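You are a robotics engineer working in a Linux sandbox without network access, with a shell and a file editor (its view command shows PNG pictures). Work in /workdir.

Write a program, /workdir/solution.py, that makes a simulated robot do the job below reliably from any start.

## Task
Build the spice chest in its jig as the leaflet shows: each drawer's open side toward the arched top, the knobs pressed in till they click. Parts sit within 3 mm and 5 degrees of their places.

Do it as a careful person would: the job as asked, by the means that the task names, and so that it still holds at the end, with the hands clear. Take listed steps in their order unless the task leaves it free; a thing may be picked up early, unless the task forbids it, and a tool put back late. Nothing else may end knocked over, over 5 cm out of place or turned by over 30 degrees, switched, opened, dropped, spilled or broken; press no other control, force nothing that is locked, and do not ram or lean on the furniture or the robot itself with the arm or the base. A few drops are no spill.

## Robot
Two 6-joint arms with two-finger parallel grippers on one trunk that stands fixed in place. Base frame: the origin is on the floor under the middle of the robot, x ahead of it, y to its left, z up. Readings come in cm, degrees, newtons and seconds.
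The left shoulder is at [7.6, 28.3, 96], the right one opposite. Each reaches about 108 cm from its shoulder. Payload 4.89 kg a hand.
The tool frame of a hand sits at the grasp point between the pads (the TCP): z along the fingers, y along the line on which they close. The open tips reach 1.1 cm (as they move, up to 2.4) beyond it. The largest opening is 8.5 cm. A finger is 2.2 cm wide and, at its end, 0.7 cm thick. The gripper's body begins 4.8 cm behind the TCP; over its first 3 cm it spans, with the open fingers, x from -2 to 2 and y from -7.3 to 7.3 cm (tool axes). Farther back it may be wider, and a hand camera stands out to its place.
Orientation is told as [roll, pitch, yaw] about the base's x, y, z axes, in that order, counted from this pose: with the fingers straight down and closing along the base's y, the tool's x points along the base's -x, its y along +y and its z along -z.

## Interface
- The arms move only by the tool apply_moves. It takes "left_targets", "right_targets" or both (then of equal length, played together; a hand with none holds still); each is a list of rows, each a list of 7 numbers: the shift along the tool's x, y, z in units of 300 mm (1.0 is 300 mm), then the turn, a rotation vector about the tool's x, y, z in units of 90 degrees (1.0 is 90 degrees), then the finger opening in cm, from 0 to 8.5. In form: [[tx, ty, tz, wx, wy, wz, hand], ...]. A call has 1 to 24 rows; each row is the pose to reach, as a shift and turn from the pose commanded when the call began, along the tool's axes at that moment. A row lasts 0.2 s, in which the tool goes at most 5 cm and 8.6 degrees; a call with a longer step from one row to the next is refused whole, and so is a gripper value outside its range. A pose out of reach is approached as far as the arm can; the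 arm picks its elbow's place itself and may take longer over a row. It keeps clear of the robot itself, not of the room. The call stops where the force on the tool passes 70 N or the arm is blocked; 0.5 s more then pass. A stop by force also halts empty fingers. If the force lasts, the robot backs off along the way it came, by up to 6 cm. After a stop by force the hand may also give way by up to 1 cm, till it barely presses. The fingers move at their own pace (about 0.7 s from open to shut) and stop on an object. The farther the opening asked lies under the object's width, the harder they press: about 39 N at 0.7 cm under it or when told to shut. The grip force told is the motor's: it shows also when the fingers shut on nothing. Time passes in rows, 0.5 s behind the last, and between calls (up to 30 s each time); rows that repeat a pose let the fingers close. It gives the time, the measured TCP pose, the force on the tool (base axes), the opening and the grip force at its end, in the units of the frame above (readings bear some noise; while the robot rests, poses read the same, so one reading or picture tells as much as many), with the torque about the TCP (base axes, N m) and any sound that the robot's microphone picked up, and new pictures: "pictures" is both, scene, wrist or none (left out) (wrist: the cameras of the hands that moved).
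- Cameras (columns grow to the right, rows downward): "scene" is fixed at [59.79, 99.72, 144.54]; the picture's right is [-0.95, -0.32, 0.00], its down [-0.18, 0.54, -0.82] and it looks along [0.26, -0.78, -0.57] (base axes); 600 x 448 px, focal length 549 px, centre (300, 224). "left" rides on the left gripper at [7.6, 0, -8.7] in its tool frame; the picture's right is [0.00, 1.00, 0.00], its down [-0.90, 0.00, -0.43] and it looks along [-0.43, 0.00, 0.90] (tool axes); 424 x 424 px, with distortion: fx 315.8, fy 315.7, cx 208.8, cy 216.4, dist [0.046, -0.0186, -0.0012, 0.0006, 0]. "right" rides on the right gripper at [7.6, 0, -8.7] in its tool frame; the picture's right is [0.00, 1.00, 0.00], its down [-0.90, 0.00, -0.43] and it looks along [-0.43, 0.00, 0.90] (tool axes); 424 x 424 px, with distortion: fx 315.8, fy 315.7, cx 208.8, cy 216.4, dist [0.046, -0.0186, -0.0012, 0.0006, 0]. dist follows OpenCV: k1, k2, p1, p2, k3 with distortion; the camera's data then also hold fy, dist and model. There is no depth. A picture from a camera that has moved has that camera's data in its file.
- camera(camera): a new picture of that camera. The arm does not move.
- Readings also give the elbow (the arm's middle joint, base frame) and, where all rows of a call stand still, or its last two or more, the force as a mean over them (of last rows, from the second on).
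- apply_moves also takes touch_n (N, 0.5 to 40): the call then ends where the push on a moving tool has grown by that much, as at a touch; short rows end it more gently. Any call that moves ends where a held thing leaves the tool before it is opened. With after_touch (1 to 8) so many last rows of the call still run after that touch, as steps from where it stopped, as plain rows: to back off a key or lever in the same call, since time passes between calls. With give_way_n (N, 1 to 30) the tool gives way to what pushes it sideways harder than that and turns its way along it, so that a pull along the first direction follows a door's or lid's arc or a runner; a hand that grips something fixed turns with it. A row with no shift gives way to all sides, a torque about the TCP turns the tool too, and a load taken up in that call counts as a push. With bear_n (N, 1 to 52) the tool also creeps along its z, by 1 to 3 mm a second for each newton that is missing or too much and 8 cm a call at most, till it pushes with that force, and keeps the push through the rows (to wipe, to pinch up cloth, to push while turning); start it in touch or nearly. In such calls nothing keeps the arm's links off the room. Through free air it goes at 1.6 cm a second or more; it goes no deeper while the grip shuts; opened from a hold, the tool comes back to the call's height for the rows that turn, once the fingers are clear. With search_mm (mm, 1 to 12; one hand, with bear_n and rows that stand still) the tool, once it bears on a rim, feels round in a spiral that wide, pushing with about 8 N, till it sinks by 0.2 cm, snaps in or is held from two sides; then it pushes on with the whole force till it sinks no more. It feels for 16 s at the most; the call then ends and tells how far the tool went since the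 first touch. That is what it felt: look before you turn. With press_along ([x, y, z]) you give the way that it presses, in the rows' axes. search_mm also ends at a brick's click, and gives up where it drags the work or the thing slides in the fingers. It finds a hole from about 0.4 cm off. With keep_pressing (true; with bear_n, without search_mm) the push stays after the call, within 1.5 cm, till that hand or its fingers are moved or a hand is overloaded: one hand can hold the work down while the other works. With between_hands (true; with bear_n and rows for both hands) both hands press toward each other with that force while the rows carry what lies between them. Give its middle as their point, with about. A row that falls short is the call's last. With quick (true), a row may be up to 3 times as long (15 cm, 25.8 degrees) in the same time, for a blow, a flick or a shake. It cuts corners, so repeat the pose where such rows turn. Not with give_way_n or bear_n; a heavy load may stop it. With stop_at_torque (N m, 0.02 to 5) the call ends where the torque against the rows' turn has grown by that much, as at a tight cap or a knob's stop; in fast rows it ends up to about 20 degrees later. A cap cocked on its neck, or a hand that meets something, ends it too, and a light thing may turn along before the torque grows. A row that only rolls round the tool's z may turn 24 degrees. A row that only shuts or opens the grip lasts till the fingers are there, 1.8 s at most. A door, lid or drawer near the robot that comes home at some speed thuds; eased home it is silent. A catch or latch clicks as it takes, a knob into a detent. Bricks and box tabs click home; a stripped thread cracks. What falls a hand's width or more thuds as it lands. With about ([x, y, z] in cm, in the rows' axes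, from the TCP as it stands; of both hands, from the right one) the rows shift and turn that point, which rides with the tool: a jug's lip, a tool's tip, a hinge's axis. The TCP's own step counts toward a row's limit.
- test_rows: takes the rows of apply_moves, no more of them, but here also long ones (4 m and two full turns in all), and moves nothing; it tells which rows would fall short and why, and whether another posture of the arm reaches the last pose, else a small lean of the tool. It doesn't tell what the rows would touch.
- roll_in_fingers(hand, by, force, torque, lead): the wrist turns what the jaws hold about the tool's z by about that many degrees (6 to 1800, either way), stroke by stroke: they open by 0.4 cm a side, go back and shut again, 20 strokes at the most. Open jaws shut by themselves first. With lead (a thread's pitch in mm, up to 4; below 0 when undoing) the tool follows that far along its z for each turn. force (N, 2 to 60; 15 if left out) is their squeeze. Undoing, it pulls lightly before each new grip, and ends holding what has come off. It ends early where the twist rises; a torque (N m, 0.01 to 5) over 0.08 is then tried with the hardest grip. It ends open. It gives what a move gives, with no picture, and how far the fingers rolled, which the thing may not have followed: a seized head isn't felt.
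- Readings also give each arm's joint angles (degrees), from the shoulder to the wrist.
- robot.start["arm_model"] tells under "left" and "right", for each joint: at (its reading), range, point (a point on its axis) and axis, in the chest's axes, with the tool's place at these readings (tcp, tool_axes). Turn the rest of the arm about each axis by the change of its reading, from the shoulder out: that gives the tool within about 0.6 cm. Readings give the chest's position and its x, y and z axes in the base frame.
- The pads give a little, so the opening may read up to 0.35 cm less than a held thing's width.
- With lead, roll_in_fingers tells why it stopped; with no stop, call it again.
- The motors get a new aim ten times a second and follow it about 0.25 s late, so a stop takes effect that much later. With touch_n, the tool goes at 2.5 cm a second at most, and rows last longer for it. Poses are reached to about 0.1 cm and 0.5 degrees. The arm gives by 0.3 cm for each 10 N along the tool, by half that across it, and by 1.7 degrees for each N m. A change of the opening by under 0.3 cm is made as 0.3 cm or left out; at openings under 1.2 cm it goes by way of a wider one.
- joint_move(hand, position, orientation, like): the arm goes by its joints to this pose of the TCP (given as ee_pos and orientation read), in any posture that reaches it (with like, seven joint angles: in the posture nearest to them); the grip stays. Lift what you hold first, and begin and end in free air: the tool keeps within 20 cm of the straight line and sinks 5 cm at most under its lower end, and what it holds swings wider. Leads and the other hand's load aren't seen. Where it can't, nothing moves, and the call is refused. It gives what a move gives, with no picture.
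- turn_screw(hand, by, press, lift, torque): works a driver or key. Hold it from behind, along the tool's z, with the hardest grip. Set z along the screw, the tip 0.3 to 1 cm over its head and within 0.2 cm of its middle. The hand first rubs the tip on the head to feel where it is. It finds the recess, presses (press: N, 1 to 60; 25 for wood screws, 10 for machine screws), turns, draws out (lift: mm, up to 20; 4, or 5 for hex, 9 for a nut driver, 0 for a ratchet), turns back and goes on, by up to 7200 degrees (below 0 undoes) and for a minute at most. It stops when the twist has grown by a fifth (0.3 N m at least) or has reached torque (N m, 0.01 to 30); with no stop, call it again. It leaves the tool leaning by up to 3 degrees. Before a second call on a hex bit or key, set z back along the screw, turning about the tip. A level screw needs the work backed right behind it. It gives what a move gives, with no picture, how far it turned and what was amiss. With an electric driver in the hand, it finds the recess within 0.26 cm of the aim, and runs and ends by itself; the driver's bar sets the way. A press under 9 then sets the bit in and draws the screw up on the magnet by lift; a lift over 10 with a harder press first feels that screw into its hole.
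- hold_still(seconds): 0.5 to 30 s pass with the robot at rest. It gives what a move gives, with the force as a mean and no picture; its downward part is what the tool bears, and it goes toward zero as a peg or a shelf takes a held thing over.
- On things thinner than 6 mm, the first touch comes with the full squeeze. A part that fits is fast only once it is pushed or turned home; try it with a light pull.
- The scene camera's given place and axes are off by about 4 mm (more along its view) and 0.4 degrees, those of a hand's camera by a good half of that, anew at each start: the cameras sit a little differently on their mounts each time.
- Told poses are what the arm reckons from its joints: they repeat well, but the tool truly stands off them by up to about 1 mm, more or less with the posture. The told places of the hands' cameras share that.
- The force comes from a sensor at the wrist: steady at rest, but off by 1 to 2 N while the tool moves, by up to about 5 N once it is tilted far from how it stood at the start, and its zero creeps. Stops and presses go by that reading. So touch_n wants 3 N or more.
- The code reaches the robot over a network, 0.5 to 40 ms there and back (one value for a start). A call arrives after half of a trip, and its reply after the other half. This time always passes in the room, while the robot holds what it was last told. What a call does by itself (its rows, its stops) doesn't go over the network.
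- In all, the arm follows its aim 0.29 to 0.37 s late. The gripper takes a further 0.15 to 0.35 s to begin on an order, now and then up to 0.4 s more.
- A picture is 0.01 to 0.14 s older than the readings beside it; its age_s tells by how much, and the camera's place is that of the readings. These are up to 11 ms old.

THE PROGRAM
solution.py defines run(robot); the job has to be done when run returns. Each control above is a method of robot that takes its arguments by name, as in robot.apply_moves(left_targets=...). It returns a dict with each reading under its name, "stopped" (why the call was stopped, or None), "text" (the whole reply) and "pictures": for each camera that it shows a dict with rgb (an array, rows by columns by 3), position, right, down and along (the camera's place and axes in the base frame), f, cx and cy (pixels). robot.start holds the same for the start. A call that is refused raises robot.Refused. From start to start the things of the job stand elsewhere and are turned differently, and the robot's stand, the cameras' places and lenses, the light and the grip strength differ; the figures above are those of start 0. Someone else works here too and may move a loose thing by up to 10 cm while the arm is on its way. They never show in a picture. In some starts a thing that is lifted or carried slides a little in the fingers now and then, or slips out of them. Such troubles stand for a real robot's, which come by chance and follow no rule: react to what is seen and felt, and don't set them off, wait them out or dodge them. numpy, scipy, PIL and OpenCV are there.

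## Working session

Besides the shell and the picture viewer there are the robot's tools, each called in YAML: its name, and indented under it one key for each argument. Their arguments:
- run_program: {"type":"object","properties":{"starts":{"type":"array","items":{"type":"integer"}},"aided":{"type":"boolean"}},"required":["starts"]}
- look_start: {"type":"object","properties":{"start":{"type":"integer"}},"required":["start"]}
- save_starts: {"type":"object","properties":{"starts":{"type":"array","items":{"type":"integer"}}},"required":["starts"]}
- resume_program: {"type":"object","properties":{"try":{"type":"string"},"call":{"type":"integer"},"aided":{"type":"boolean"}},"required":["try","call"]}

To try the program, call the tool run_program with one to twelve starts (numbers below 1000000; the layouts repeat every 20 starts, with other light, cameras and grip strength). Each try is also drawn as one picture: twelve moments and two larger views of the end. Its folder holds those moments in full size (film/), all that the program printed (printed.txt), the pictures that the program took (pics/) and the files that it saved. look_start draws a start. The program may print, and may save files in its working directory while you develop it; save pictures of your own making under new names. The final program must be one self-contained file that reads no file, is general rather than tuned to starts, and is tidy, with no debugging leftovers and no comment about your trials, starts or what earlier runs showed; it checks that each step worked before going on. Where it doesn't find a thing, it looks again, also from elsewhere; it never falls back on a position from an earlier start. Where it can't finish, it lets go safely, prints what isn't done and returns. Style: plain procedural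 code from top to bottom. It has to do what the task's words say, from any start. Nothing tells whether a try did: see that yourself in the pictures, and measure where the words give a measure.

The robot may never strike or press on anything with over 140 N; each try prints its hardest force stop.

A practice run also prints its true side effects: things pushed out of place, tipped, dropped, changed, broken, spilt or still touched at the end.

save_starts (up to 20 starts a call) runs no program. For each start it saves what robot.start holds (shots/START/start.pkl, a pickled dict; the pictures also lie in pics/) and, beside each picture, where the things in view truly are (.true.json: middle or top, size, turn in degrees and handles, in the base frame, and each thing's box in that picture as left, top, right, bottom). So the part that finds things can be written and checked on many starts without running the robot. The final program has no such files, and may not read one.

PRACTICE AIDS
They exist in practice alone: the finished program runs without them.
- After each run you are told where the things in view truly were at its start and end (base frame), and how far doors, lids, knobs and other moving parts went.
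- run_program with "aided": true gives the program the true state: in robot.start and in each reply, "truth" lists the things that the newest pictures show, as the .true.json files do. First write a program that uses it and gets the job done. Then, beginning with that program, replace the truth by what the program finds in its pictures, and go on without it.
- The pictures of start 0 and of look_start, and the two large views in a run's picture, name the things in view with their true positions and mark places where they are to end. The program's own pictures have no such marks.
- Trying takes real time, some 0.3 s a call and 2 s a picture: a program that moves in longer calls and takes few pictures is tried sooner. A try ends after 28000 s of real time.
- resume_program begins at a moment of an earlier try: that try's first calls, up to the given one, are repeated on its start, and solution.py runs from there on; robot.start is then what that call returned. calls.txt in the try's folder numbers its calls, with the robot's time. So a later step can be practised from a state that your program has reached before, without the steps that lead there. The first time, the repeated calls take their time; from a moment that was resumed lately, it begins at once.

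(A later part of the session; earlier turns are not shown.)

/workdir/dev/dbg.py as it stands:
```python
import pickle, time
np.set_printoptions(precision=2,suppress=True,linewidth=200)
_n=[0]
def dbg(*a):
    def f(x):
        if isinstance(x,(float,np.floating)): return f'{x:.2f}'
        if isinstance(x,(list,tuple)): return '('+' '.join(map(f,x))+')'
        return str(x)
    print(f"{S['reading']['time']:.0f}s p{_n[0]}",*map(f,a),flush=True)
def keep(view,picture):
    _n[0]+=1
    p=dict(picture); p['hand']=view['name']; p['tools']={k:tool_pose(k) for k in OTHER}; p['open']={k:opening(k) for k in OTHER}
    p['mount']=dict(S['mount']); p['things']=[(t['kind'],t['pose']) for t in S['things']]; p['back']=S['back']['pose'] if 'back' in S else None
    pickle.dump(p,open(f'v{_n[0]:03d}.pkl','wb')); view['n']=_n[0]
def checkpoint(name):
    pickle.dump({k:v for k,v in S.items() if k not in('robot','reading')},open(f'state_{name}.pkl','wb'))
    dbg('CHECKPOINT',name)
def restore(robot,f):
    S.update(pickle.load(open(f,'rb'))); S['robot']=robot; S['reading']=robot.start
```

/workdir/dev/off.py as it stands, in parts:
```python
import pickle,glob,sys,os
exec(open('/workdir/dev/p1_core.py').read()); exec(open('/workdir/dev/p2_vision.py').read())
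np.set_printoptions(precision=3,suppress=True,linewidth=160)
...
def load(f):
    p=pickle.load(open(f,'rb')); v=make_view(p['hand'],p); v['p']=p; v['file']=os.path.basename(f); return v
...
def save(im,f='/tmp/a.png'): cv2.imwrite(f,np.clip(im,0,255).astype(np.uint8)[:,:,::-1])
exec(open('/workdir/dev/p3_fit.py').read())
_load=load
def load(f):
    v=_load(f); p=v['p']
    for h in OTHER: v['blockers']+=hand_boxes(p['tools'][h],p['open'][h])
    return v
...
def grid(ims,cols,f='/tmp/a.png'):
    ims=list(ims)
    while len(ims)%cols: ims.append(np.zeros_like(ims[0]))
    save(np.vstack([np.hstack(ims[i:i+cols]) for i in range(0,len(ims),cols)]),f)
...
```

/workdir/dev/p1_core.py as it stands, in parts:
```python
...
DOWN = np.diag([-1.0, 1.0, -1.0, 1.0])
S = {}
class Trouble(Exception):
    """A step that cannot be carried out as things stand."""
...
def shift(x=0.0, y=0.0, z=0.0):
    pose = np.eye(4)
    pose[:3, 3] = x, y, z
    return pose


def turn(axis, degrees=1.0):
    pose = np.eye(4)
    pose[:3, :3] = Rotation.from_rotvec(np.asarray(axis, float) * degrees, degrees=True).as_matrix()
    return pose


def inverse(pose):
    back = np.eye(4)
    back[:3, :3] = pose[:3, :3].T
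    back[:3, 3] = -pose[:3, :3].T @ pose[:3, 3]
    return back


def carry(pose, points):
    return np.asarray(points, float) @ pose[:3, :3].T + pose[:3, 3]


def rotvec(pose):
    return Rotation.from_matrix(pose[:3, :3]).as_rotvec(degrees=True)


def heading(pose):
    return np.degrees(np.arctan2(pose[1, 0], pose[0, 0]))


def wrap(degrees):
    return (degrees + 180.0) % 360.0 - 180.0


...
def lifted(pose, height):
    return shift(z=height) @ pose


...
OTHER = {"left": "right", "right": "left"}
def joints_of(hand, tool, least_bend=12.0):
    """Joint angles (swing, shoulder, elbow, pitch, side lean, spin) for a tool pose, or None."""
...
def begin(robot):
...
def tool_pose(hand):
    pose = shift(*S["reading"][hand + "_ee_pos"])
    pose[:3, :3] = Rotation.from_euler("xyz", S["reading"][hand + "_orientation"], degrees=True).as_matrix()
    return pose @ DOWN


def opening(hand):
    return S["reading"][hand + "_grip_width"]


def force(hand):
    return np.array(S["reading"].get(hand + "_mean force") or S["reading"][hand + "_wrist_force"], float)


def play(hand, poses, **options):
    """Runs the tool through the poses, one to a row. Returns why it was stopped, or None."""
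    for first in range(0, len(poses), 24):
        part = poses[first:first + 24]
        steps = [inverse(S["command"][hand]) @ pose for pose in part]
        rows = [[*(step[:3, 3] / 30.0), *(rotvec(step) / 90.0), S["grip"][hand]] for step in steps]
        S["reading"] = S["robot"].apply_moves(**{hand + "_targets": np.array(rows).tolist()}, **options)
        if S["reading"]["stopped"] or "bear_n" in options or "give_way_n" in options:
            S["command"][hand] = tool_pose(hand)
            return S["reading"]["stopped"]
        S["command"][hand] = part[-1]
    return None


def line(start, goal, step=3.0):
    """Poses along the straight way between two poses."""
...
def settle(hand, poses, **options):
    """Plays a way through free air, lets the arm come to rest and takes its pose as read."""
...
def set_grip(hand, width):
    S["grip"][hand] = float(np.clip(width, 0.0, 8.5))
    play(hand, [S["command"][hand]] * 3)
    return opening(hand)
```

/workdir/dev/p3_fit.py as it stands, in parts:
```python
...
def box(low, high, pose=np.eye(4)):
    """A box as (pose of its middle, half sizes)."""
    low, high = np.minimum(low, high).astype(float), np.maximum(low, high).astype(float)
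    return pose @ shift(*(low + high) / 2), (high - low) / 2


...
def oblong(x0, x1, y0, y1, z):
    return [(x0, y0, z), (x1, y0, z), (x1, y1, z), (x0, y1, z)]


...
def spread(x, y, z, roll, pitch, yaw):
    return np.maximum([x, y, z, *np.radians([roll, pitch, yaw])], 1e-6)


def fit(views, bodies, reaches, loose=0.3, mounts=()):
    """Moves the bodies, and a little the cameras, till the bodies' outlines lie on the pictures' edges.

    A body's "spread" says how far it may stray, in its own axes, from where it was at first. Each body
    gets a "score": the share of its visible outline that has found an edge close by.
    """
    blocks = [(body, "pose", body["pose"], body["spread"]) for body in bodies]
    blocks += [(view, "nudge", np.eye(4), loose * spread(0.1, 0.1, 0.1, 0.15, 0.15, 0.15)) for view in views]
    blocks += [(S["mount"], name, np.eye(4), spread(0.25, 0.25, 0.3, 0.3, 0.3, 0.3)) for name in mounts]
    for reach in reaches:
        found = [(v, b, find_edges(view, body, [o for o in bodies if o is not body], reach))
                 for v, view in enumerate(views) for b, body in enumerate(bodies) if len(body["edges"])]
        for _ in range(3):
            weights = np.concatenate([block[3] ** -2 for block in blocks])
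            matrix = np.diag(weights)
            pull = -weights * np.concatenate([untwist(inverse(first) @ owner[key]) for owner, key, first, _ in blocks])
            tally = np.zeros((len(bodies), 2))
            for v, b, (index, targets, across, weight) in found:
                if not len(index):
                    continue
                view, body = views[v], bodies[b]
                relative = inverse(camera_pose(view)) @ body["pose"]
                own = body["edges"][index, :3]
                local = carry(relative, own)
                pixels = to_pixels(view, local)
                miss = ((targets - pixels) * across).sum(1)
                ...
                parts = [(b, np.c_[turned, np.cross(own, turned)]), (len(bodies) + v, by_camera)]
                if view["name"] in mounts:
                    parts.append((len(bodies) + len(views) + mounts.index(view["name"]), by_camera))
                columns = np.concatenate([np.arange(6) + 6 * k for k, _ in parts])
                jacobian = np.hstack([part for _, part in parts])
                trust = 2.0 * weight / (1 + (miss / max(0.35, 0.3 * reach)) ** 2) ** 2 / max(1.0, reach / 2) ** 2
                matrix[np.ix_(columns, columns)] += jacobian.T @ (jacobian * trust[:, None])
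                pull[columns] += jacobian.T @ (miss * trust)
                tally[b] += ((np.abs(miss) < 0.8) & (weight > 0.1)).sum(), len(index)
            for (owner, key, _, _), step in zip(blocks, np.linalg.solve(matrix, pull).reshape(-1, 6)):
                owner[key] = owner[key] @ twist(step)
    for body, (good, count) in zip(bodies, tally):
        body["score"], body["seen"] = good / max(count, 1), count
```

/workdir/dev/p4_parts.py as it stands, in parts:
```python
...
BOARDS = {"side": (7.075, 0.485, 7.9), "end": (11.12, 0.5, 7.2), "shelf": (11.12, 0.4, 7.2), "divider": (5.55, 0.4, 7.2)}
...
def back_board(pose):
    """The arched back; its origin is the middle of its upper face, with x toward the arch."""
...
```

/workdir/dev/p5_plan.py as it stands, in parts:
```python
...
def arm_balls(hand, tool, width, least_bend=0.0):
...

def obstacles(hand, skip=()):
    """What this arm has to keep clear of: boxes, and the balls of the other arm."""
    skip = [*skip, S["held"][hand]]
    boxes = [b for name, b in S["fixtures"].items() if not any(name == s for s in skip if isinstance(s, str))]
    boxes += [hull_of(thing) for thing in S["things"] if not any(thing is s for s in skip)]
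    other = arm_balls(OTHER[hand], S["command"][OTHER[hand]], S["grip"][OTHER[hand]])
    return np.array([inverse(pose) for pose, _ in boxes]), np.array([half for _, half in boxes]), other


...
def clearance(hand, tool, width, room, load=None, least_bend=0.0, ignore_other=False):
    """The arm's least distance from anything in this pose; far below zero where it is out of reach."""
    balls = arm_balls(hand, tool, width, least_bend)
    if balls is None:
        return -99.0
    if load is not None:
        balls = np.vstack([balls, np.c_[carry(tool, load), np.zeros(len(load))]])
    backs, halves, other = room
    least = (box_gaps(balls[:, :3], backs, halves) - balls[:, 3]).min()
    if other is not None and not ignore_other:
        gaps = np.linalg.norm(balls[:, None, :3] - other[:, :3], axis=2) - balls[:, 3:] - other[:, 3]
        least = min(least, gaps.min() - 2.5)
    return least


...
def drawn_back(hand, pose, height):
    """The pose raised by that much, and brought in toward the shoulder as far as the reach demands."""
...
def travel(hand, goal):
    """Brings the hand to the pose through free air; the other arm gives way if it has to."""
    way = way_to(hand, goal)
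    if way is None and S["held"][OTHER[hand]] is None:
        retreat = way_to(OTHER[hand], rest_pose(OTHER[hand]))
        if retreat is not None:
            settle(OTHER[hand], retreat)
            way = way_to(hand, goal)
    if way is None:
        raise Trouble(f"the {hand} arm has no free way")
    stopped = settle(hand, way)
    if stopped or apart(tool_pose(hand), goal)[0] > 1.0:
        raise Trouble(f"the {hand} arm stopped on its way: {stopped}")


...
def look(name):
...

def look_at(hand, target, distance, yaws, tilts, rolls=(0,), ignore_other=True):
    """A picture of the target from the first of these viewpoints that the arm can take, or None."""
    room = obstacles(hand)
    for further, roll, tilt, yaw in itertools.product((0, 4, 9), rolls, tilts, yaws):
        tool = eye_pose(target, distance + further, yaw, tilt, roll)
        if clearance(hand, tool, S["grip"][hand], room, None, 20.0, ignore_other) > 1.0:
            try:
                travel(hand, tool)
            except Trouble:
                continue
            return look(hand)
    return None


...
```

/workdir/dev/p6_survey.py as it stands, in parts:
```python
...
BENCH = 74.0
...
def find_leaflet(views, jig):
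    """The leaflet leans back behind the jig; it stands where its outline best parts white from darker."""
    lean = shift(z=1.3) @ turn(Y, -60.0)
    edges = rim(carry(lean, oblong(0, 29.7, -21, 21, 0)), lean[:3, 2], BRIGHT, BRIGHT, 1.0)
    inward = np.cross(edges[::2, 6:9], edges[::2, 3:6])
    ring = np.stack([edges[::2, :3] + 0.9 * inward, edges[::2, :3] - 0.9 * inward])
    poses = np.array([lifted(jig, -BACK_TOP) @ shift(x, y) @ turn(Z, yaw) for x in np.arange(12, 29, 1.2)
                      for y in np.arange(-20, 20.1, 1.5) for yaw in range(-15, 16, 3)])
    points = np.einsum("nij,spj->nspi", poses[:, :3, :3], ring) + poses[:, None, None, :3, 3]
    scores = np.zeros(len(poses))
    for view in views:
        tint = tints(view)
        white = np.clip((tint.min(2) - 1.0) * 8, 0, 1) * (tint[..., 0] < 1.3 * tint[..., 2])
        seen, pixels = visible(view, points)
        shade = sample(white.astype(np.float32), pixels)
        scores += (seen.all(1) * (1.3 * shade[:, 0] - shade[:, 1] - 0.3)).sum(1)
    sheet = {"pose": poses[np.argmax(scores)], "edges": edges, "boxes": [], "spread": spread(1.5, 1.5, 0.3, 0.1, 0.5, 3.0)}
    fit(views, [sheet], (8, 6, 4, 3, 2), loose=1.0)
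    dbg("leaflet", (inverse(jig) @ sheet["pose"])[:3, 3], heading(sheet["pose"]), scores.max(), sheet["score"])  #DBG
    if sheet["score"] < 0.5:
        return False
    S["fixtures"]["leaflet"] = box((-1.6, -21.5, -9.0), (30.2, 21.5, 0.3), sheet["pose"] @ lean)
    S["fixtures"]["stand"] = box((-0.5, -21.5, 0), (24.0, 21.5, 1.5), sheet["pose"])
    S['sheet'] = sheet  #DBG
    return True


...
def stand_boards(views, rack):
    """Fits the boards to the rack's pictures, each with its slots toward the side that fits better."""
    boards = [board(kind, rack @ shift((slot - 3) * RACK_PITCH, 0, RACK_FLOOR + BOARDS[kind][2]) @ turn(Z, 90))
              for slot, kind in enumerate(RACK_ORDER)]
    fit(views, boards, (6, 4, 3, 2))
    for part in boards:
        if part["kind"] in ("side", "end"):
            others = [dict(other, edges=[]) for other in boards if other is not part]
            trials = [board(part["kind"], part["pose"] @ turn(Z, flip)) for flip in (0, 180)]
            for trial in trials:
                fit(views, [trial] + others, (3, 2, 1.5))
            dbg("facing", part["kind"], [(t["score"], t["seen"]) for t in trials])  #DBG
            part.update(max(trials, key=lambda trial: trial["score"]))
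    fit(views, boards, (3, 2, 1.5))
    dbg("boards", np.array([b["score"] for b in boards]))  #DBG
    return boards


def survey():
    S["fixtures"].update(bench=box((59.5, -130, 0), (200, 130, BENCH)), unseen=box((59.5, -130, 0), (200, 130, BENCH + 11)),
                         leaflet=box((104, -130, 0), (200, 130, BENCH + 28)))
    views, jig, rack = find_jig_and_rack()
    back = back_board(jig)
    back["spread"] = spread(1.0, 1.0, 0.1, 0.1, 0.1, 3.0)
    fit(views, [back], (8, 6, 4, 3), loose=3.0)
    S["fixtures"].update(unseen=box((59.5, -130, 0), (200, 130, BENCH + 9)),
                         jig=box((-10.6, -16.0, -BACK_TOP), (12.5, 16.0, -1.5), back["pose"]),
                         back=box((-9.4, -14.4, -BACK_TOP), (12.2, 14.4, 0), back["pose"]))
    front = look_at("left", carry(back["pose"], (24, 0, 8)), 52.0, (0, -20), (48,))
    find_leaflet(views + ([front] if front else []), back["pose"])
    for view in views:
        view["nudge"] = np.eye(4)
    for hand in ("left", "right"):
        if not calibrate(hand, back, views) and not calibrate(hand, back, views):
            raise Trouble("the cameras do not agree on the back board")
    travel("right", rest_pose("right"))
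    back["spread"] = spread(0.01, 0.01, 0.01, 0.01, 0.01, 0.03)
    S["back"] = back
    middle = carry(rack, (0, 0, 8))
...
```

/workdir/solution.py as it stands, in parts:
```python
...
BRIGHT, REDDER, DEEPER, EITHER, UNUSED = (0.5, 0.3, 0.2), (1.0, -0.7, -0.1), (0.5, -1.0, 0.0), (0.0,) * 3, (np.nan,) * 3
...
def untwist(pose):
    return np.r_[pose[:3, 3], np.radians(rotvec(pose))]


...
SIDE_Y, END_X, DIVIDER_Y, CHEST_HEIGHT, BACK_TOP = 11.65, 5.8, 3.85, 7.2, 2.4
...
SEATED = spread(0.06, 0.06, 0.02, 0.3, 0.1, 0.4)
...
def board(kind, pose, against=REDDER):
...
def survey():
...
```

View /tmp/a.png

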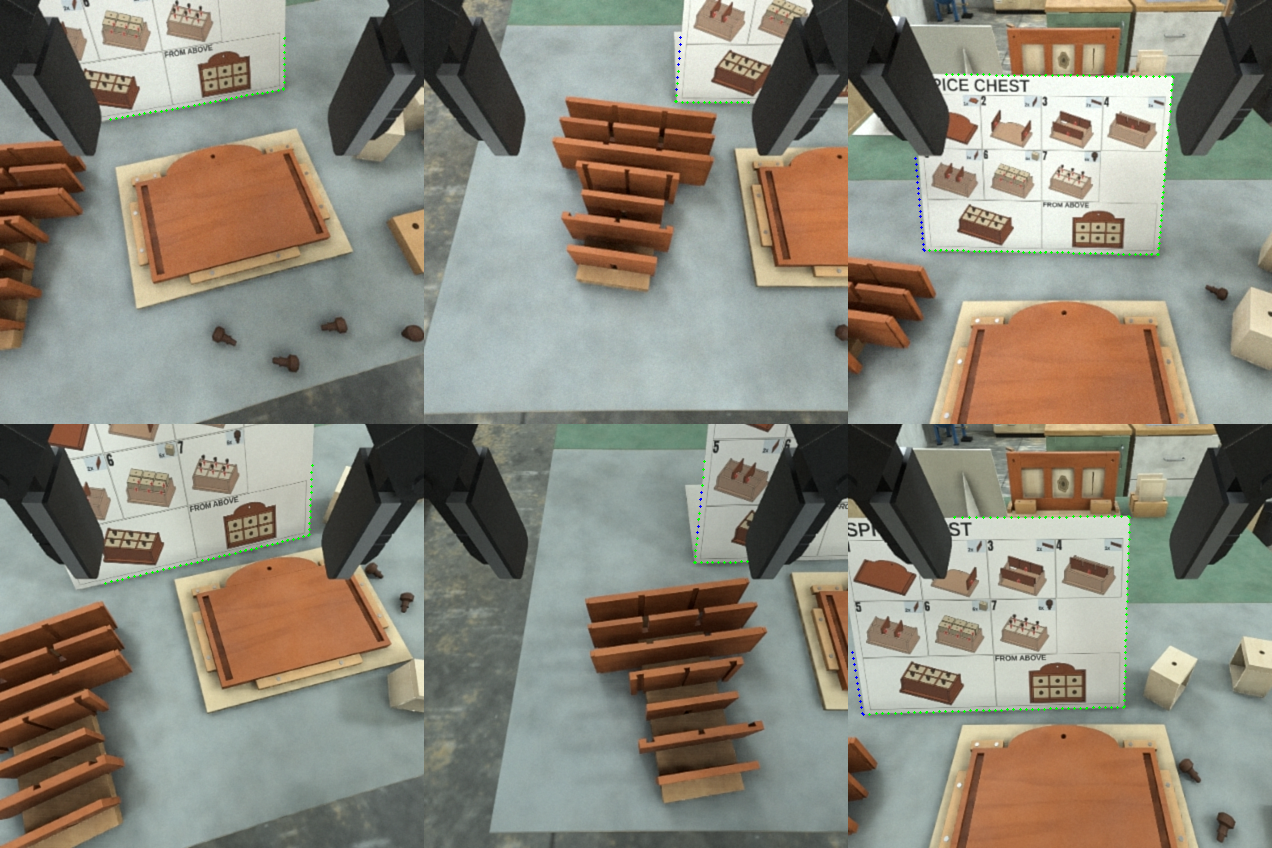

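```bash
cd /workdir/dev; python3 - <<'E'
s=open('p3_fit.py').read()
s=s.replace('''    gets a "score": the share of its visible outline that has found an edge close by.''','''    gets a "score": the share of its visible outline that has found an edge close by. Its "hits" count,
    for each outline point, the pictures in which it found one and those in which it showed.''')
s=s.replace('''            tally = np.zeros((len(bodies), 2))
''','''            for body in bodies:
                body["hits"] = np.zeros((len(body["edges"]), 2))
''')
s=s.replace('''                tally[b] += ((np.abs(miss) < 0.8) & (weight > 0.1)).sum(), len(index)
''','''                body["hits"][index] += np.c_[(np.abs(miss) < 0.8) & (weight > 0.1), np.ones(len(index))]
''')
s=s.replace('''    for body, (good, count) in zip(bodies, tally):
        body["score"], body["seen"] = good / max(count, 1), count
''','''    for body in bodies:
        body["score"], body["seen"] = share(body["hits"]), body["hits"][:, 1].sum()
''')
s=s.replace('''def fit(views''','''def share(hits):
    return hits[:, 0].sum() / max(hits[:, 1].sum(), 1)


def fit(views''')
open('p3_fit.py','w').write(s)

s=open('p6_survey.py').read()
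s=s.replace('oblong(0, 29.7, -21, 21, 0)','oblong(0, 29.6, -20.8, 20.8, 0)')
s=s.replace('''            dbg("facing", part["kind"], [(t["score"], t["seen"]) for t in trials])  #DBG
            part.update(max(trials, key=lambda trial: trial["score"]))
''','''            across = (np.abs(part["edges"][:, 3]) < 0.5) & (np.abs(part["edges"][:, 0]) < BOARDS[part["kind"]][0] - 0.3)
            dbg("facing", part["kind"], [(share(t["hits"][across]), t["hits"][across, 1].sum()) for t in trials])  #DBG
            part.update(max(trials, key=lambda trial: share(trial["hits"][across])))
''')
s=s.replace('''leaflet=box((104, -130, 0), (200, 130, BENCH + 28)))''','''leaflet=box((0, -130, -60), (32, 130, 0), shift(96, 0, BENCH) @ turn(Y, -60)))''')
s=s.replace('''spread(1.0, 1.0, 0.1, 0.1, 0.1, 3.0)''','''spread(1.0, 1.0, 0.001, 0.02, 0.02, 3.0)''')
s=s.replace('''    front = look_at("left", carry(back["pose"], (24, 0, 8)), 52.0, (0, -20), (48,))
    find_leaflet(views + ([front] if front else []), back["pose"])
''','''    fronts = []
    for y in (0, 12, -12):
        front = look_at("left", carry(back["pose"], (24, y, 8)), 52.0, (0, -20), (48,))
        fronts += [front] if front else []
        if find_leaflet(views + fronts, back["pose"]):
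            break
''')
s=s.replace("    S['sheet'] = sheet  #DBG\n","")
open('p6_survey.py','w').write(s)
E
cat > /tmp/t.py <<'E'
exec(open('/workdir/dev/off.py').read()); exec(open('/workdir/dev/p5_plan.py').read()); exec(open('/workdir/dev/p6_survey.py').read())
import time
dbg=print; S['fixtures']={}
ims=[]
for s,rack in ((13,shift(88.5,39.75,74)@turn(Z,-8)),(14,None)):
    vs=[load(f) for f in sorted(glob.glob(f'/workdir/runs/006_start{s}/v*.pkl'))]
    S['mount']={k:np.eye(4) for k in S['mount']}
    back=vs[-1]['p']['back']; back[2,3]=76.4
    b=back_board(back); b['spread']=spread(1,1,.001,.02,.02,3)
    fit(vs[:2]+vs[3:11],[b],(12,10,8,6,5,4,3,2,2,1.5),mounts=('left','right'))
    print(b['pose'][:3,3],b['score'],{k:(m[:3,3],rotvec(m)) for k,m in S['mount'].items()})
    if rack is None:
        l=open(f'/workdir/runs/006_start{s}/printed.txt').readline(); print(l)
        import re; n=[float(x) for x in re.findall(r'-?\d+\.\d*',l)]; rack=shift(n[-3],n[-2],74)@turn(Z,n[-1])
    bs=stand_boards(vs[11:13],rack)
    for x in bs: print(x['kind'],x['pose'][:3,3],heading(x['pose']))
E
python3 /tmp/t.py; python3 -c "
import json
for s in (13,14):
  for t in json.load(open(f'/workdir/shots/{s}/pics/000_scene.true.json'))['things'][:7]: print(t['name'],t['centre'],t['yaw'])"
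```

```text
[84.918  6.061 76.4  ] 0.9102107856556255 {'left': (array([ 0.035, -0.021,  0.326]), array([-0.072,  0.068, -0.102])), 'right': (array([-0.116, -0.173, -0.184]), array([-0.078, -0.059, -0.28 ])), 'scene': (array([0., 0., 0.]), array([0., 0., 0.]))}
facing side [(np.float64(0.15151515151515152), np.float64(66.0)), (np.float64(0.8505747126436781), np.float64(174.0))]
facing side [(np.float64(0.9367816091954023), np.float64(174.0)), (np.float64(0.25), np.float64(36.0))]
facing end [(np.float64(0.027777777777777776), np.float64(72.0)), (np.float64(1.0), np.float64(16.0))]
facing end [(np.float64(0.5426829268292683), np.float64(164.0)), (np.float64(0.0625), np.float64(16.0))]
boards [0.749 0.866 0.85  0.917 0.987 0.85  0.815]
divider [76.962 41.462 82.051] 80.95835563764476
side [80.819 40.854 82.735] -98.90626483160717
divider [84.681 40.253 82.064] 81.05147017386905
side [88.542 39.64  82.724] 81.11111778316878
end [92.396 39.044 82.066] -98.97309307970966
shelf [96.247 38.441 82.063] 81.01369117158117
end [100.08   37.839  82.078] 81.06868371545713
[85.094 -3.958 76.4  ] 0.919605499103407 {'left': (array([-0.066, -0.034, -0.115]), array([ 0.056, -0.061, -0.012])), 'right': (array([ 0.017, -0.111, -0.641]), array([0.143, 0.096, 0.237])), 'scene': (array([0., 0., 0.]), array([0., 0., 0.]))}
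5s p2 survey 0.80 [85.25 -3.75] 0.00 0.77 [78. 32.] 8.00

facing side [(np.float64(0.2033898305084746), np.float64(59.0)), (np.float64(0.896551724137931), np.float64(174.0))]
facing side [(np.float64(0.9425287356321839), np.float64(174.0)), (np.float64(0.3611111111111111), np.float64(36.0))]
facing end [(np.float64(0.0), np.float64(72.0)), (np.float64(1.0), np.float64(16.0))]
facing end [(np.float64(0.6829268292682927), np.float64(164.0)), (np.float64(0.0), np.float64(16.0))]
boards [0.852 0.884 0.873 0.92  0.983 0.875 0.834]
divider [66.349 30.265 82.05 ] 98.39617374087133
side [70.211 30.833 82.734] -81.48617339513147
divider [74.072 31.407 82.062] 98.44183694515702
side [77.939 31.982 82.734] 98.46305161470669
end [81.794 32.553 82.066] -81.55443298055647
shelf [85.65  33.128 82.065] 98.42138849082545
end [89.503 33.705 82.059] 98.42099349009152
divider [77.1, 41.4, 78.4] -99.0
side board [80.9, 40.8, 78.7] -99.0
divider [84.8, 40.2, 78.4] 81.0
side board [88.6, 39.6, 78.7] 81.0
end board [92.5, 39.0, 78.4] -99.0
notched shelf board [96.3, 38.4, 78.4] -99.0
end board [100.2, 37.8, 78.4] 81.0
divider [66.3, 30.2, 78.4] -82.0
side board [70.2, 30.8, 78.7] -82.0
divider [74.0, 31.4, 78.4] 98.0
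side board [77.9, 31.9, 78.7] 98.0
end board [81.7, 32.5, 78.4] -82.0
notched shelf board [85.6, 33.1, 78.4] -82.0
end board [89.5, 33.6, 78.4] 98.0
```

```bash
cd /workdir/dev; python3 - <<'E'
s=open('p1_core.py').read()
s=s.replace('''        if S["reading"]["stopped"] or "bear_n" in options or "give_way_n" in options:
            S["command"][hand] = tool_pose(hand)
            return S["reading"]["stopped"]
        S["command"][hand] = part[-1]
    return None
''','''        if S["held"][hand] is not None:
            S["held"][hand]["pose"] = tool_pose(hand) @ inverse(S["held"][hand]["grasp"])
        if S["reading"]["stopped"] or "bear_n" in options or "give_way_n" in options:
            S["command"][hand] = tool_pose(hand)
            return S["reading"]["stopped"]
        S["command"][hand] = part[-1]
    return None
''')
s=s.replace('''def play(''','''def torque(hand):
    return np.array(S["reading"][hand + "_wrist_torque"], float)


def play(''')
open('p1_core.py','w').write(s)

s=open('p5_plan.py').read()
s=s.replace('''    other = arm_balls(OTHER[hand], S["command"][OTHER[hand]], S["grip"][OTHER[hand]])
''','''    other = [arm_balls(OTHER[hand], pose, S["grip"][OTHER[hand]]) for pose in (S["command"][OTHER[hand]], *booked)]
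    other = np.vstack([balls for balls in other if balls is not None] + [[0, 0, -100, 0]])
''')
s=s.replace('def obstacles(hand, skip=()):','def obstacles(hand, skip=(), booked=()):')
s=s.replace('''boxes, and the balls of the other arm."""''','''boxes, and the other arm as it stands and in the booked poses."""''')
s=s.replace('if other is not None and not ignore_other:','if not ignore_other:')
s=s.replace('np.c_[carry(tool, load), np.zeros(len(load))]','np.c_[carry(tool, load), np.full(len(load), 0.8)]')
s=s.replace('''def look_at(hand, target, distance, yaws, tilts, rolls=(0,), ignore_other=True):''','''def look_at(hand, target, distance, yaws, tilts, rolls=(0,), booked=()):''')
s=s.replace('''    room = obstacles(hand)
    for further''','''    room = obstacles(hand, booked=booked)
    for further''')
s=s.replace('None, 20.0, ignore_other) > 1.0','None, 20.0, not booked) > 1.0')
s=s.replace('''    if way is None and S["held"][OTHER[hand]] is None:''','''    if way is None and S["held"][OTHER[hand]] is None:''')
open('p5_plan.py','w').write(s)
E
cat > p7_boards.py <<'E'
# ---------------------------------------------------------------- taking parts and setting them in

# The leaflet's boards in its order: kind, and x, y and heading in the back board's axes.
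FRAME = {"left side": ("side", 0, SIDE_Y + 0.015, 180), "right side": ("side", 0, -SIDE_Y - 0.015, 0),
         "top end board": ("end", END_X, 0, 90), "bottom end board": ("end", -END_X, 0, -90),
         "shelf": ("shelf", 0, 0, 90), "left divider": ("divider", 0, DIVIDER_Y, 0), "right divider": ("divider", 0, -DIVIDER_Y, 0)}
IN_HAND = spread(0.5, 0.15, 0.5, 0.5, 3.0, 0.5)


def footprint(part, pose):
    half = np.abs(pose[:2, :3]) @ part["hull"][1]
    return pose[:2, 3] - half, pose[:2, 3] + half


def seat_of(part, place):
    """Where the part belongs, given how the boards that guide it truly stand; place is in the back board's axes."""
    low, high = footprint(part, place)
    rows, wants = list(np.diag([0.3, 0.3, 3.0])), [0.0] * 3
    for other in S["placed"].values():
        other_low, other_high = footprint(other, other["place"])
        a, b = np.maximum(low - 0.25, other_low), np.minimum(high + 0.25, other_high)
        if other["kind"] in BOARDS and np.all(a < b):
            for point in (0.8 * a + 0.2 * b, 0.2 * a + 0.8 * b):
                moved = carry(inverse(S["back"]["pose"]) @ other["pose"] @ inverse(other["place"]), (*point, CHEST_HEIGHT))
                x, y = point - place[:2, 3]
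                weight = 1 / np.maximum(b - a, 0.5)
                rows += [weight[0] * np.array([1, 0, -y]), weight[1] * np.array([0, 1, x])]
                wants += list(weight * (moved[:2] - point))
    x, y, yaw = np.linalg.lstsq(np.array(rows), wants, rcond=None)[0]
    return S["back"]["pose"] @ shift(x, y) @ place @ turn(Z, np.degrees(yaw))


def with_part(room, part, pose):
    middle, half = part["hull"]
    return np.vstack([room[0], [inverse(pose @ middle)]]), np.vstack([room[1], half]), room[2]


def board_grasp(part, seat):
    """The least awkward hold on a board's top edge that suits both the rack and its seat."""
    room = obstacles("left", [part, "unseen"])
    at_rack, at_seat = with_part(room, part, part["pose"]), with_part(room, part, seat)
    offsets = {"divider": (2.85, -2.85), "side": (0, 2.9, -2.9)}.get(part["kind"], (0, 1.8, -1.8, 6, -6))
    options = [(abs(tilt) / 12 + abs(offset) / 3 + 1.5 * (1 - depth) + abs(lean), tilt, offset, depth, flip, lean)
               for tilt in (0, 8, -8, 16, -16, 24, -24, 32, -32, 40, -40, 48, -48) for offset in offsets
               for depth in (1.0, 0.3, -0.4) for flip in (0, 180) for lean in (0, 2, 4, 6, 8, 10)]
    away = np.sign(part["pose"][:3, 1] @ (part["pose"][:3, 3] - S["shoulder"]["left"]))
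    for _, tilt, offset, depth, flip, lean in sorted(options):
        grasp = shift(offset, 0, -depth) @ turn(Y, tilt) @ turn(Z, flip) @ DOWN
        tool = part["pose"] @ shift(0, 0, -depth - 0.7) @ turn(X, away * lean) @ shift(0, 0, depth + 0.7) @ grasp
        poses = (lifted(tool, 2.0), lifted(seat @ grasp, 10.0))
        if all(joints_of("left", pose, 15.0) is not None for pose in poses) and all(
                clearance("left", pose, width, space, ignore_other=True) > 0.15
                for pose, width, space in ((tool, 2.6, at_rack), (seat @ grasp, 2.2, at_seat), (lifted(seat @ grasp, 10.0), 1.0, room))):
            dbg("grasp", part["kind"], "tilt", tilt, "offset", offset, "depth", depth, "flip", flip, "lean", lean)  #DBG
            return grasp, inverse(part["pose"]) @ tool
    raise Trouble("no hold on the board suits both its ends of the way")


def take_board(part, seat):
    grasp, approach = board_grasp(part, seat)
    set_grip("left", 2.6)
    travel("left", drawn_back("left", part["pose"] @ approach, 6.0))
    racked = [thing for thing in S["things"] if thing["kind"] in BOARDS and "place" not in thing]
    for thing in racked:
        thing["spread"] = spread(0.1, 0.1, 0.02, 0.2, 0.2, 0.5)
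    before = part["pose"]  #DBG
    fit([look("left")], racked, (6, 4, 3, 2), loose=0.1)
    dbg("before pick", part["score"], part["seen"], untwist(inverse(before) @ part["pose"]))  #DBG
    if part["score"] < 0.5:
        raise Trouble("the board is not where it was")
    tool = part["pose"] @ approach
    way = line(S["command"]["left"], lifted(tool, 3.9), 1.5) + line(lifted(tool, 3.9), tool, 0.5)
    if settle("left", way, touch_n=8.0):
        raise Trouble("the fingers met something on their way down")
    width = set_grip("left", 0.0)
    dbg("gripped", width, force("left"), torque("left"))  #DBG
    if abs(width - 2 * BOARDS[part["kind"]][1] + 0.1) > 0.4:
        raise Trouble("the fingers did not close on the board")
    part["grasp"] = grasp
    S["held"]["left"] = part
    tool = S["command"]["left"]
    out = tool @ shift(*(inverse(part["pose"] @ grasp)[:3, :3] @ (2.0 * Z)))
    stopped = settle("left", line(tool, out, 0.4) + line(out, drawn_back("left", out, 8.0), 1.5), touch_n=15.0)
    dbg("lifted", stopped, opening("left"), force("left"), torque("left"))  #DBG


def measure_held(hand, part, views, reaches):
    """Fits the held part and the chest to the same pictures, and learns how the part sits in the fingers."""
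    before = part["pose"]  #DBG
    fit(views, [part, S["back"], *S["placed"].values()], reaches)
    part["grasp"] = inverse(part["pose"]) @ tool_pose(hand)
    step = inverse(before) @ part["pose"]  #DBG
    dbg("held", part["score"], part["seen"], step[:3, 3], rotvec(step), [b["score"] for b in (S["back"], *S["placed"].values())], [v["nudge"][:3, 3] for v in views])  #DBG


def set_in(hand, part, place, entry, yaws):
    """Lowers the held part into its place, whose guides begin that far above the seat."""
    watcher = OTHER[hand]
    seat = seat_of(part, place)
    travel(hand, lifted(seat, entry + 2.4) @ part["grasp"])
    target = lifted(seat, entry - 2 * part["hull"][1][2] + 1.0)[:3, 3]
    watched = look_at(watcher, target, 28.0, yaws, (50, 42, 58), booked=[lifted(seat, z) @ part["grasp"] for z in (0, entry)])
    measure_held(hand, part, [look(hand)] + ([watched] if watched else []), (12, 9, 6, 4, 3, 2))
    for attempt, (dx, dy) in enumerate([(0, 0), (0, 0), (0.05, 0), (-0.05, 0), (0, 0.05), (0, -0.05)]):
        hover = lifted(seat_of(part, place), entry + 0.7) @ part["grasp"]
        settle(hand, line(S["command"][hand], hover, 0.5))
        free, free_torque = force(hand), torque(hand)
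        measure_held(hand, part, [look(hand)] + ([look(watcher)] if watched else []), (5, 3, 2, 1.5))
        seat = seat_of(part, place)
        miss = inverse(lifted(seat, entry + 0.7)) @ part["pose"]  #DBG
        dbg("aim off", miss[:3, 3], rotvec(miss), "seat", (inverse(S["back"]["pose"]) @ seat)[:3, 3])  #DBG
        tool = seat @ shift(dx, dy) @ part["grasp"]
        way = [lifted(tool, entry + z) for z in (0.4, 0.3, 0.2, 0.1, 0, -0.1, -0.2, -0.3, -0.3, -0.3, -0.3)]
        stopped = play(hand, way, touch_n=8.0)
        dbg("probe", attempt, stopped, force(hand) - free, torque(hand) - free_torque)  #DBG
        if not stopped and (force(hand) - free)[2] < 2.5:
            way = line(way[-1], lifted(tool, 0.3), 0.3) + [lifted(tool, z) for z in (0.2, 0.1, 0, 0, 0, 0)]
            stopped = play(hand, way, touch_n=8.0)
            dbg("down", stopped, (inverse(seat) @ part["pose"])[:3, 3], force(hand) - free, torque(hand) - free_torque)  #DBG
            if part["pose"][2, 3] - seat[2, 3] < 0.15:
                return watched
        settle(hand, line(S["command"][hand], lifted(tool, entry + 1.2), 0.5))
    raise Trouble("the part does not go in")


def place_board(name):
    kind, x, y, yaw = FRAME[name]
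    places = [shift(x, y, CHEST_HEIGHT) @ turn(Z, yaw + flip) for flip in ((0,) if kind in ("side", "end") else (0, 180))]
    racked = [thing for thing in S["things"] if thing["kind"] == kind and "place" not in thing]
    part, place = min(itertools.product(racked, places), key=lambda pair: abs(wrap(heading(S["back"]["pose"] @ pair[1]) - heading(pair[0]["pose"]))))
    take_board(part, seat_of(part, place))
    part.update(board(kind, part["pose"], EITHER), spread=IN_HAND)
    along = heading(S["back"]["pose"])
    watched = set_in("left", part, place, 0.7 if kind == "side" else CHEST_HEIGHT, along + np.array((65, 50, 80, 35) if yaw % 180 == 0 else (10, 25, 40)))
    set_grip("left", 2.2)
    S["held"]["left"] = None
    part.update(place=place, spread=SEATED)
    S["placed"][name] = part
    settle("left", line(S["command"]["left"], lifted(S["command"]["left"], 5.0), 1.0))
    fit([look("left")] + ([look("right")] if watched else []), [S["back"], *S["placed"].values()], (4, 3, 2, 1.5))
    miss = inverse(S["back"]["pose"] @ place) @ part["pose"]  #DBG
    dbg("PLACED", name, part["score"], miss[:3, 3], rotvec(miss))  #DBG
E
cat > ex6.py <<'E'
def run(robot):
    begin(robot)
    survey()
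    checkpoint('survey')
    del S["fixtures"]["unseen"]
    for name in FRAME:
        place_board(name)
    checkpoint('frame')
E
cat > mk.sh <<'E'
cd /workdir/dev; cat p[0-9]_*.py dbg.py $1 > ../solution.py; python3 -m pyflakes ../solution.py 2>/dev/null || python3 -m py_compile ../solution.py
E
sh mk.sh ex6.py
```

```text
(no output)
```

run_program:
  starts: [13]

```text
start 13: the program crashed; ended at 167 s after 90 calls; force stops 0; side effects: chest side2 is still touched; picture: runs/007_start13/film.png
truly, at the start (base frame, cm): divider middle [77.1, 41.4, 78.4], turned -99.0 degrees; side board middle [80.9, 40.8, 78.7], turned -99.0 degrees; divider middle [84.8, 40.2, 78.4], turned 81.0 degrees; side board middle [88.6, 39.6, 78.7], turned 81.0 degrees; end board middle [92.5, 39.0, 78.4], turned -99.0 degrees; notched shelf board middle [96.3, 38.4, 78.4], turned -99.0 degrees; end board middle [100.2, 37.8, 78.4], turned 81.0 degrees; spice drawer middle [91.8, -20.6, 77.6], turned 155.0 degrees; spice drawer middle [95.7, -28.9, 77.6], turned 179.0 degrees; spice drawer middle [87.4, -33.0, 77.6], turned 91.0 degrees; spice drawer middle [104.9, -31.6, 77.6], turned -121.0 degrees; spice drawer middle [73.9, -42.7, 77.6], turned 64.0 degrees; spice drawer middle [88.0, -44.7, 77.6], turned -5.0 degrees; turned knob middle [68.0, 11.2, 75.0], turned -131.0 degrees; turned knob middle [62.7, -11.6, 75.6], turned -107.0 degrees; turned knob middle [99.2, -18.2, 75.0], turned 56.0 degrees
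truly, at the end (base frame, cm): divider middle [77.0, 41.4, 78.4], turned -99.0 degrees; side board middle [85.0, 17.6, 79.5], turned -180.0 degrees; divider middle [84.8, 40.2, 78.4], turned 81.0 degrees; side board middle [84.9, -5.8, 81.5], turned 0.0 degrees; end board middle [92.5, 39.0, 78.4], turned -99.0 degrees; notched shelf board middle [96.3, 38.4, 78.4], turned -99.0 degrees; end board middle [100.2, 37.8, 78.4], turned 81.0 degrees; spice drawer middle [91.8, -20.6, 77.6], turned 155.0 degrees; spice drawer middle [87.4, -33.0, 77.6], turned 91.0 degrees; spice drawer middle [73.9, -42.7, 77.6], turned 64.0 degrees; spice drawer middle [88.0, -44.7, 77.6], turned -5.0 degrees; turned knob middle [68.0, 11.2, 75.0], turned -131.0 degrees; turned knob middle [62.7, -11.6, 75.6], turned -107.0 degrees; turned knob middle [99.2, -18.2, 75.0], turned 56.0 degrees; turned knob middle [63.5, 4.7, 75.0], turned 68.0 degrees; turned knob middle [63.2, -26.3, 74.8], turned 155.0 degrees
 -0.    0.  ]
109s p21 gripped 1.00 [-0.05  0.32  1.03] [-0.03 -0.06 -0.03]
115s p21 lifted None 1.00 [-0.45 -0.16 -0.59] [ 0.04 -0.1  -0.02]
131s p23 held 0.75 277.00 [0.03 0.11 0.03] [0.2  0.03 0.11] (0.95 0.87) ([0.01 0.03 0.02] [ 0.05 -0.02 -0.01])
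133s p25 held 0.90 282.00 [-0.02  0.02 -0.03] [ 0.6   0.01 -0.05] (0.93 0.90) ([0.01 0.01 0.01] [ 0.05 -0.02 -0.02])
133s p25 aim off [ 0.04 -0.02 -0.04] [ 0.8  -0.07 -0.34] seat [  0.   -11.66   7.2 ]
136s p25 probe 0 None [-0.28  0.48  3.92] [-0.01  0.02  0.01]
139s p27 held 0.88 285.00 [ 0.   -0.03  0.02] [0.2  0.03 0.03] (0.98 0.90) ([0.01 0.03 0.03] [ 0.05 -0.01 -0.02])
139s p27 aim off [-0.   -0.02  0.01] [ 0.21 -0.13  0.19] seat [  0.   -11.66   7.2 ]
142s p27 probe 1 None [-0.69  0.62  3.54] [-0.02 -0.09  0.02]
145s p29 held 0.90 284.00 [-0.    0.01 -0.01] [ 0.02 -0.05 -0.02] (0.98 0.92) ([0.01 0.03 0.02] [ 0.05 -0.01 -0.01])
145s p29 aim off [ 0.04 -0.04  0.02] [ 0.23 -0.18  0.17] seat [ -0.   -11.66   7.2 ]
148s p29 probe 2 None [0.12 0.22 4.17] [-0.03  0.1  -0.02]
151s p31 held 0.89 284.00 [0.03 0.02 0.  ] [0.01 0.07 0.04] (0.94 0.89) ([-0.    0.01  0.  ] [ 0.05 -0.01 -0.01])
151s p31 aim off [ 0.06 -0.02 -0.01] [ 0.33 -0.01 -0.28] seat [  0.   -11.66   7.2 ]
154s p31 probe 3 None [-1.54  0.69  3.76] [-0.01 -0.17  0.  ]
157s p33 held 0.87 283.00 [-0.01 -0.01 -0.  ] [-0.03 -0.   -0.01] (0.95 0.91) ([0.   0.02 0.  ] [ 0.05 -0.01 -0.01])
157s p33 aim off [-0.05  0.01  0.04] [ 0.01 -0.41  0.17] seat [  0.   -11.66   7.2 ]
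160s p33 probe 4 None [-1.39  0.73  3.48] [ 0.03 -0.16  0.  ]
163s p35 held 0.90 284.00 [-0.    0.01  0.03] [-0.07 -0.12 -0.01] (0.97 0.91) ([-0.    0.03  0.03] [ 0.04 -0.01 -0.01])
163s p35 aim off [-0.01 -0.04 -0.07] [-0.07 -0.43  0.16] seat [  0.   -11.66   7.2 ]
166s p35 probe 5 None [-0.7  -0.04  3.9 ] [ 0.04 -0.12  0.01]
Traceback (most recent call last):
  File "solution.py", line 1024, in run
    place_board(name)
    ~~~~~~~~~~~^^^^^^
  File "solution.py", line 990, in place_board
    watched = set_in("left", part, place, 0.7 if kind == "side" else CHEST_HEIGHT, along + np.array((65, 50, 80, 35) if yaw % 180 == 0 else (10, 25, 40)))
  File "solution.py", line 979, in set_in
    raise Trouble("the part does not go in")
<run_path>.Trouble: the part does not go in
```

```bash
cd /workdir; head -40 runs/007_start13/printed.txt; cat > dev/show.py <<'E'
# usage: show.py rundir scale cols n1 n2 ...   (overlay of the state saved with the *next* picture is not available; uses own state)
exec(open('/workdir/dev/off.py').read())
d=sys.argv[1]; sc=float(sys.argv[2]); cols=int(sys.argv[3]); ims=[]
for n in sys.argv[4:]:
    v=load(f'{d}/v{int(n):03d}.pkl')
    ims.append(cv2.resize(v['rgb'],None,fx=sc,fy=sc,interpolation=cv2.INTER_CUBIC)[::-1,::-1])
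grid(ims,cols)
E
python3 dev/show.py runs/007_start13 1.6 2 17 18 24 25
```

```text
6s p2 survey 0.89 [84.75  6.  ] 0.00 0.74 [88.5  39.75] -8.00
11s p3 leaflet [22.04  4.1  -2.27] -1.82 57.69 0.98
26s p7 calibrate left 6 [84.85  6.   76.4 ] [ 0.   -0.   -0.05] 0.91 [-0.02 -0.02  0.33] [-0.06  0.05 -0.05]
47s p11 calibrate right 10 [84.93  6.07 76.4 ] [0.   0.   0.01] 0.91 [-0.12 -0.17 -0.18] [-0.08 -0.01 -0.27]
60s p13 facing side ((0.12 66.00) (0.89 174.00))
60s p13 facing side ((0.94 174.00) (0.22 36.00))
60s p13 facing end ((0.03 72.00) (1.00 16.00))
60s p13 facing end ((0.56 164.00) (0.00 14.00))
60s p13 boards [0.8  0.89 0.85 0.91 0.99 0.85 0.81]
60s p13 CHECKPOINT survey
60s p13 grasp side tilt 0 offset 0 depth 1.00 flip 180 lean 0
67s p14 before pick 0.99 145.00 [ 0.02 -0.08  0.01  0.   -0.   -0.  ]
72s p14 gripped 1.00 [0.24 0.04 0.6 ] [-0.02 -0.07 -0.03]
78s p14 lifted None 1.00 [-1.16  0.49 -0.52] [-0.1  -0.17 -0.01]
88s p16 held 0.78 389.00 [ 0.12 -0.16  0.04] [-0.78  0.12 -0.03] (0.93) ([0.   0.05 0.04] [ 0.02 -0.01 -0.02])
90s p18 held 0.81 389.00 [ 0.03  0.05 -0.  ] [-0.36  0.04  0.08] (0.81) ([-0.04  0.03  0.01] [ 0.04 -0.02 -0.03])
90s p18 aim off [ 0.06  0.1  -0.04] [-0.24 -0.04 -0.25] seat [ 0.   11.66  7.2 ]
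92s p18 probe 0 None [ 0.01 -0.11 -0.31] [0.13 0.03 0.  ]
95s p18 down None [-0.03 -0.06  0.01] [0.04 0.01 0.61] [ 0.05 -0.06  0.01]
99s p20 PLACED left side 0.82 [-0.04  0.05 -0.  ] [-0.24  0.04  0.24]
99s p20 grasp side tilt -8 offset 0 depth 1.00 flip 0 lean 0
104s p21 before pick 1.00 145.00 [-0.02 -0.02  0.01  0.   -0.    0.  ]
109s p21 gripped 1.00 [-0.05  0.32  1.03] [-0.03 -0.06 -0.03]
115s p21 lifted None 1.00 [-0.45 -0.16 -0.59] [ 0.04 -0.1  -0.02]
131s p23 held 0.75 277.00 [0.03 0.11 0.03] [0.2  0.03 0.11] (0.95 0.87) ([0.01 0.03 0.02] [ 0.05 -0.02 -0.01])
133s p25 held 0.90 282.00 [-0.02  0.02 -0.03] [ 0.6   0.01 -0.05] (0.93 0.90) ([0.01 0.01 0.01] [ 0.05 -0.02 -0.02])
133s p25 aim off [ 0.04 -0.02 -0.04] [ 0.8  -0.07 -0.34] seat [  0.   -11.66   7.2 ]
136s p25 probe 0 None [-0.28  0.48  3.92] [-0.01  0.02  0.01]
139s p27 held 0.88 285.00 [ 0.   -0.03  0.02] [0.2  0.03 0.03] (0.98 0.90) ([0.01 0.03 0.03] [ 0.05 -0.01 -0.02])
139s p27 aim off [-0.   -0.02  0.01] [ 0.21 -0.13  0.19] seat [  0.   -11.66   7.2 ]
142s p27 probe 1 None [-0.69  0.62  3.54] [-0.02 -0.09  0.02]
145s p29 held 0.90 284.00 [-0.    0.01 -0.01] [ 0.02 -0.05 -0.02] (0.98 0.92) ([0.01 0.03 0.02] [ 0.05 -0.01 -0.01])
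145s p29 aim off [ 0.04 -0.04  0.02] [ 0.23 -0.18  0.17] seat [ -0.   -11.66   7.2 ]
148s p29 probe 2 None [0.12 0.22 4.17] [-0.03  0.1  -0.02]
151s p31 held 0.89 284.00 [0.03 0.02 0.  ] [0.01 0.07 0.04] (0.94 0.89) ([-0.    0.01  0.  ] [ 0.05 -0.01 -0.01])
151s p31 aim off [ 0.06 -0.02 -0.01] [ 0.33 -0.01 -0.28] seat [  0.   -11.66   7.2 ]
154s p31 probe 3 None [-1.54  0.69  3.76] [-0.01 -0.17  0.  ]
157s p33 held 0.87 283.00 [-0.01 -0.01 -0.  ] [-0.03 -0.   -0.01] (0.95 0.91) ([0.   0.02 0.  ] [ 0.05 -0.01 -0.01])
157s p33 aim off [-0.05  0.01  0.04] [ 0.01 -0.41  0.17] seat [  0.   -11.66   7.2 ]
160s p33 probe 4 None [-1.39  0.73  3.48] [ 0.03 -0.16  0.  ]
```

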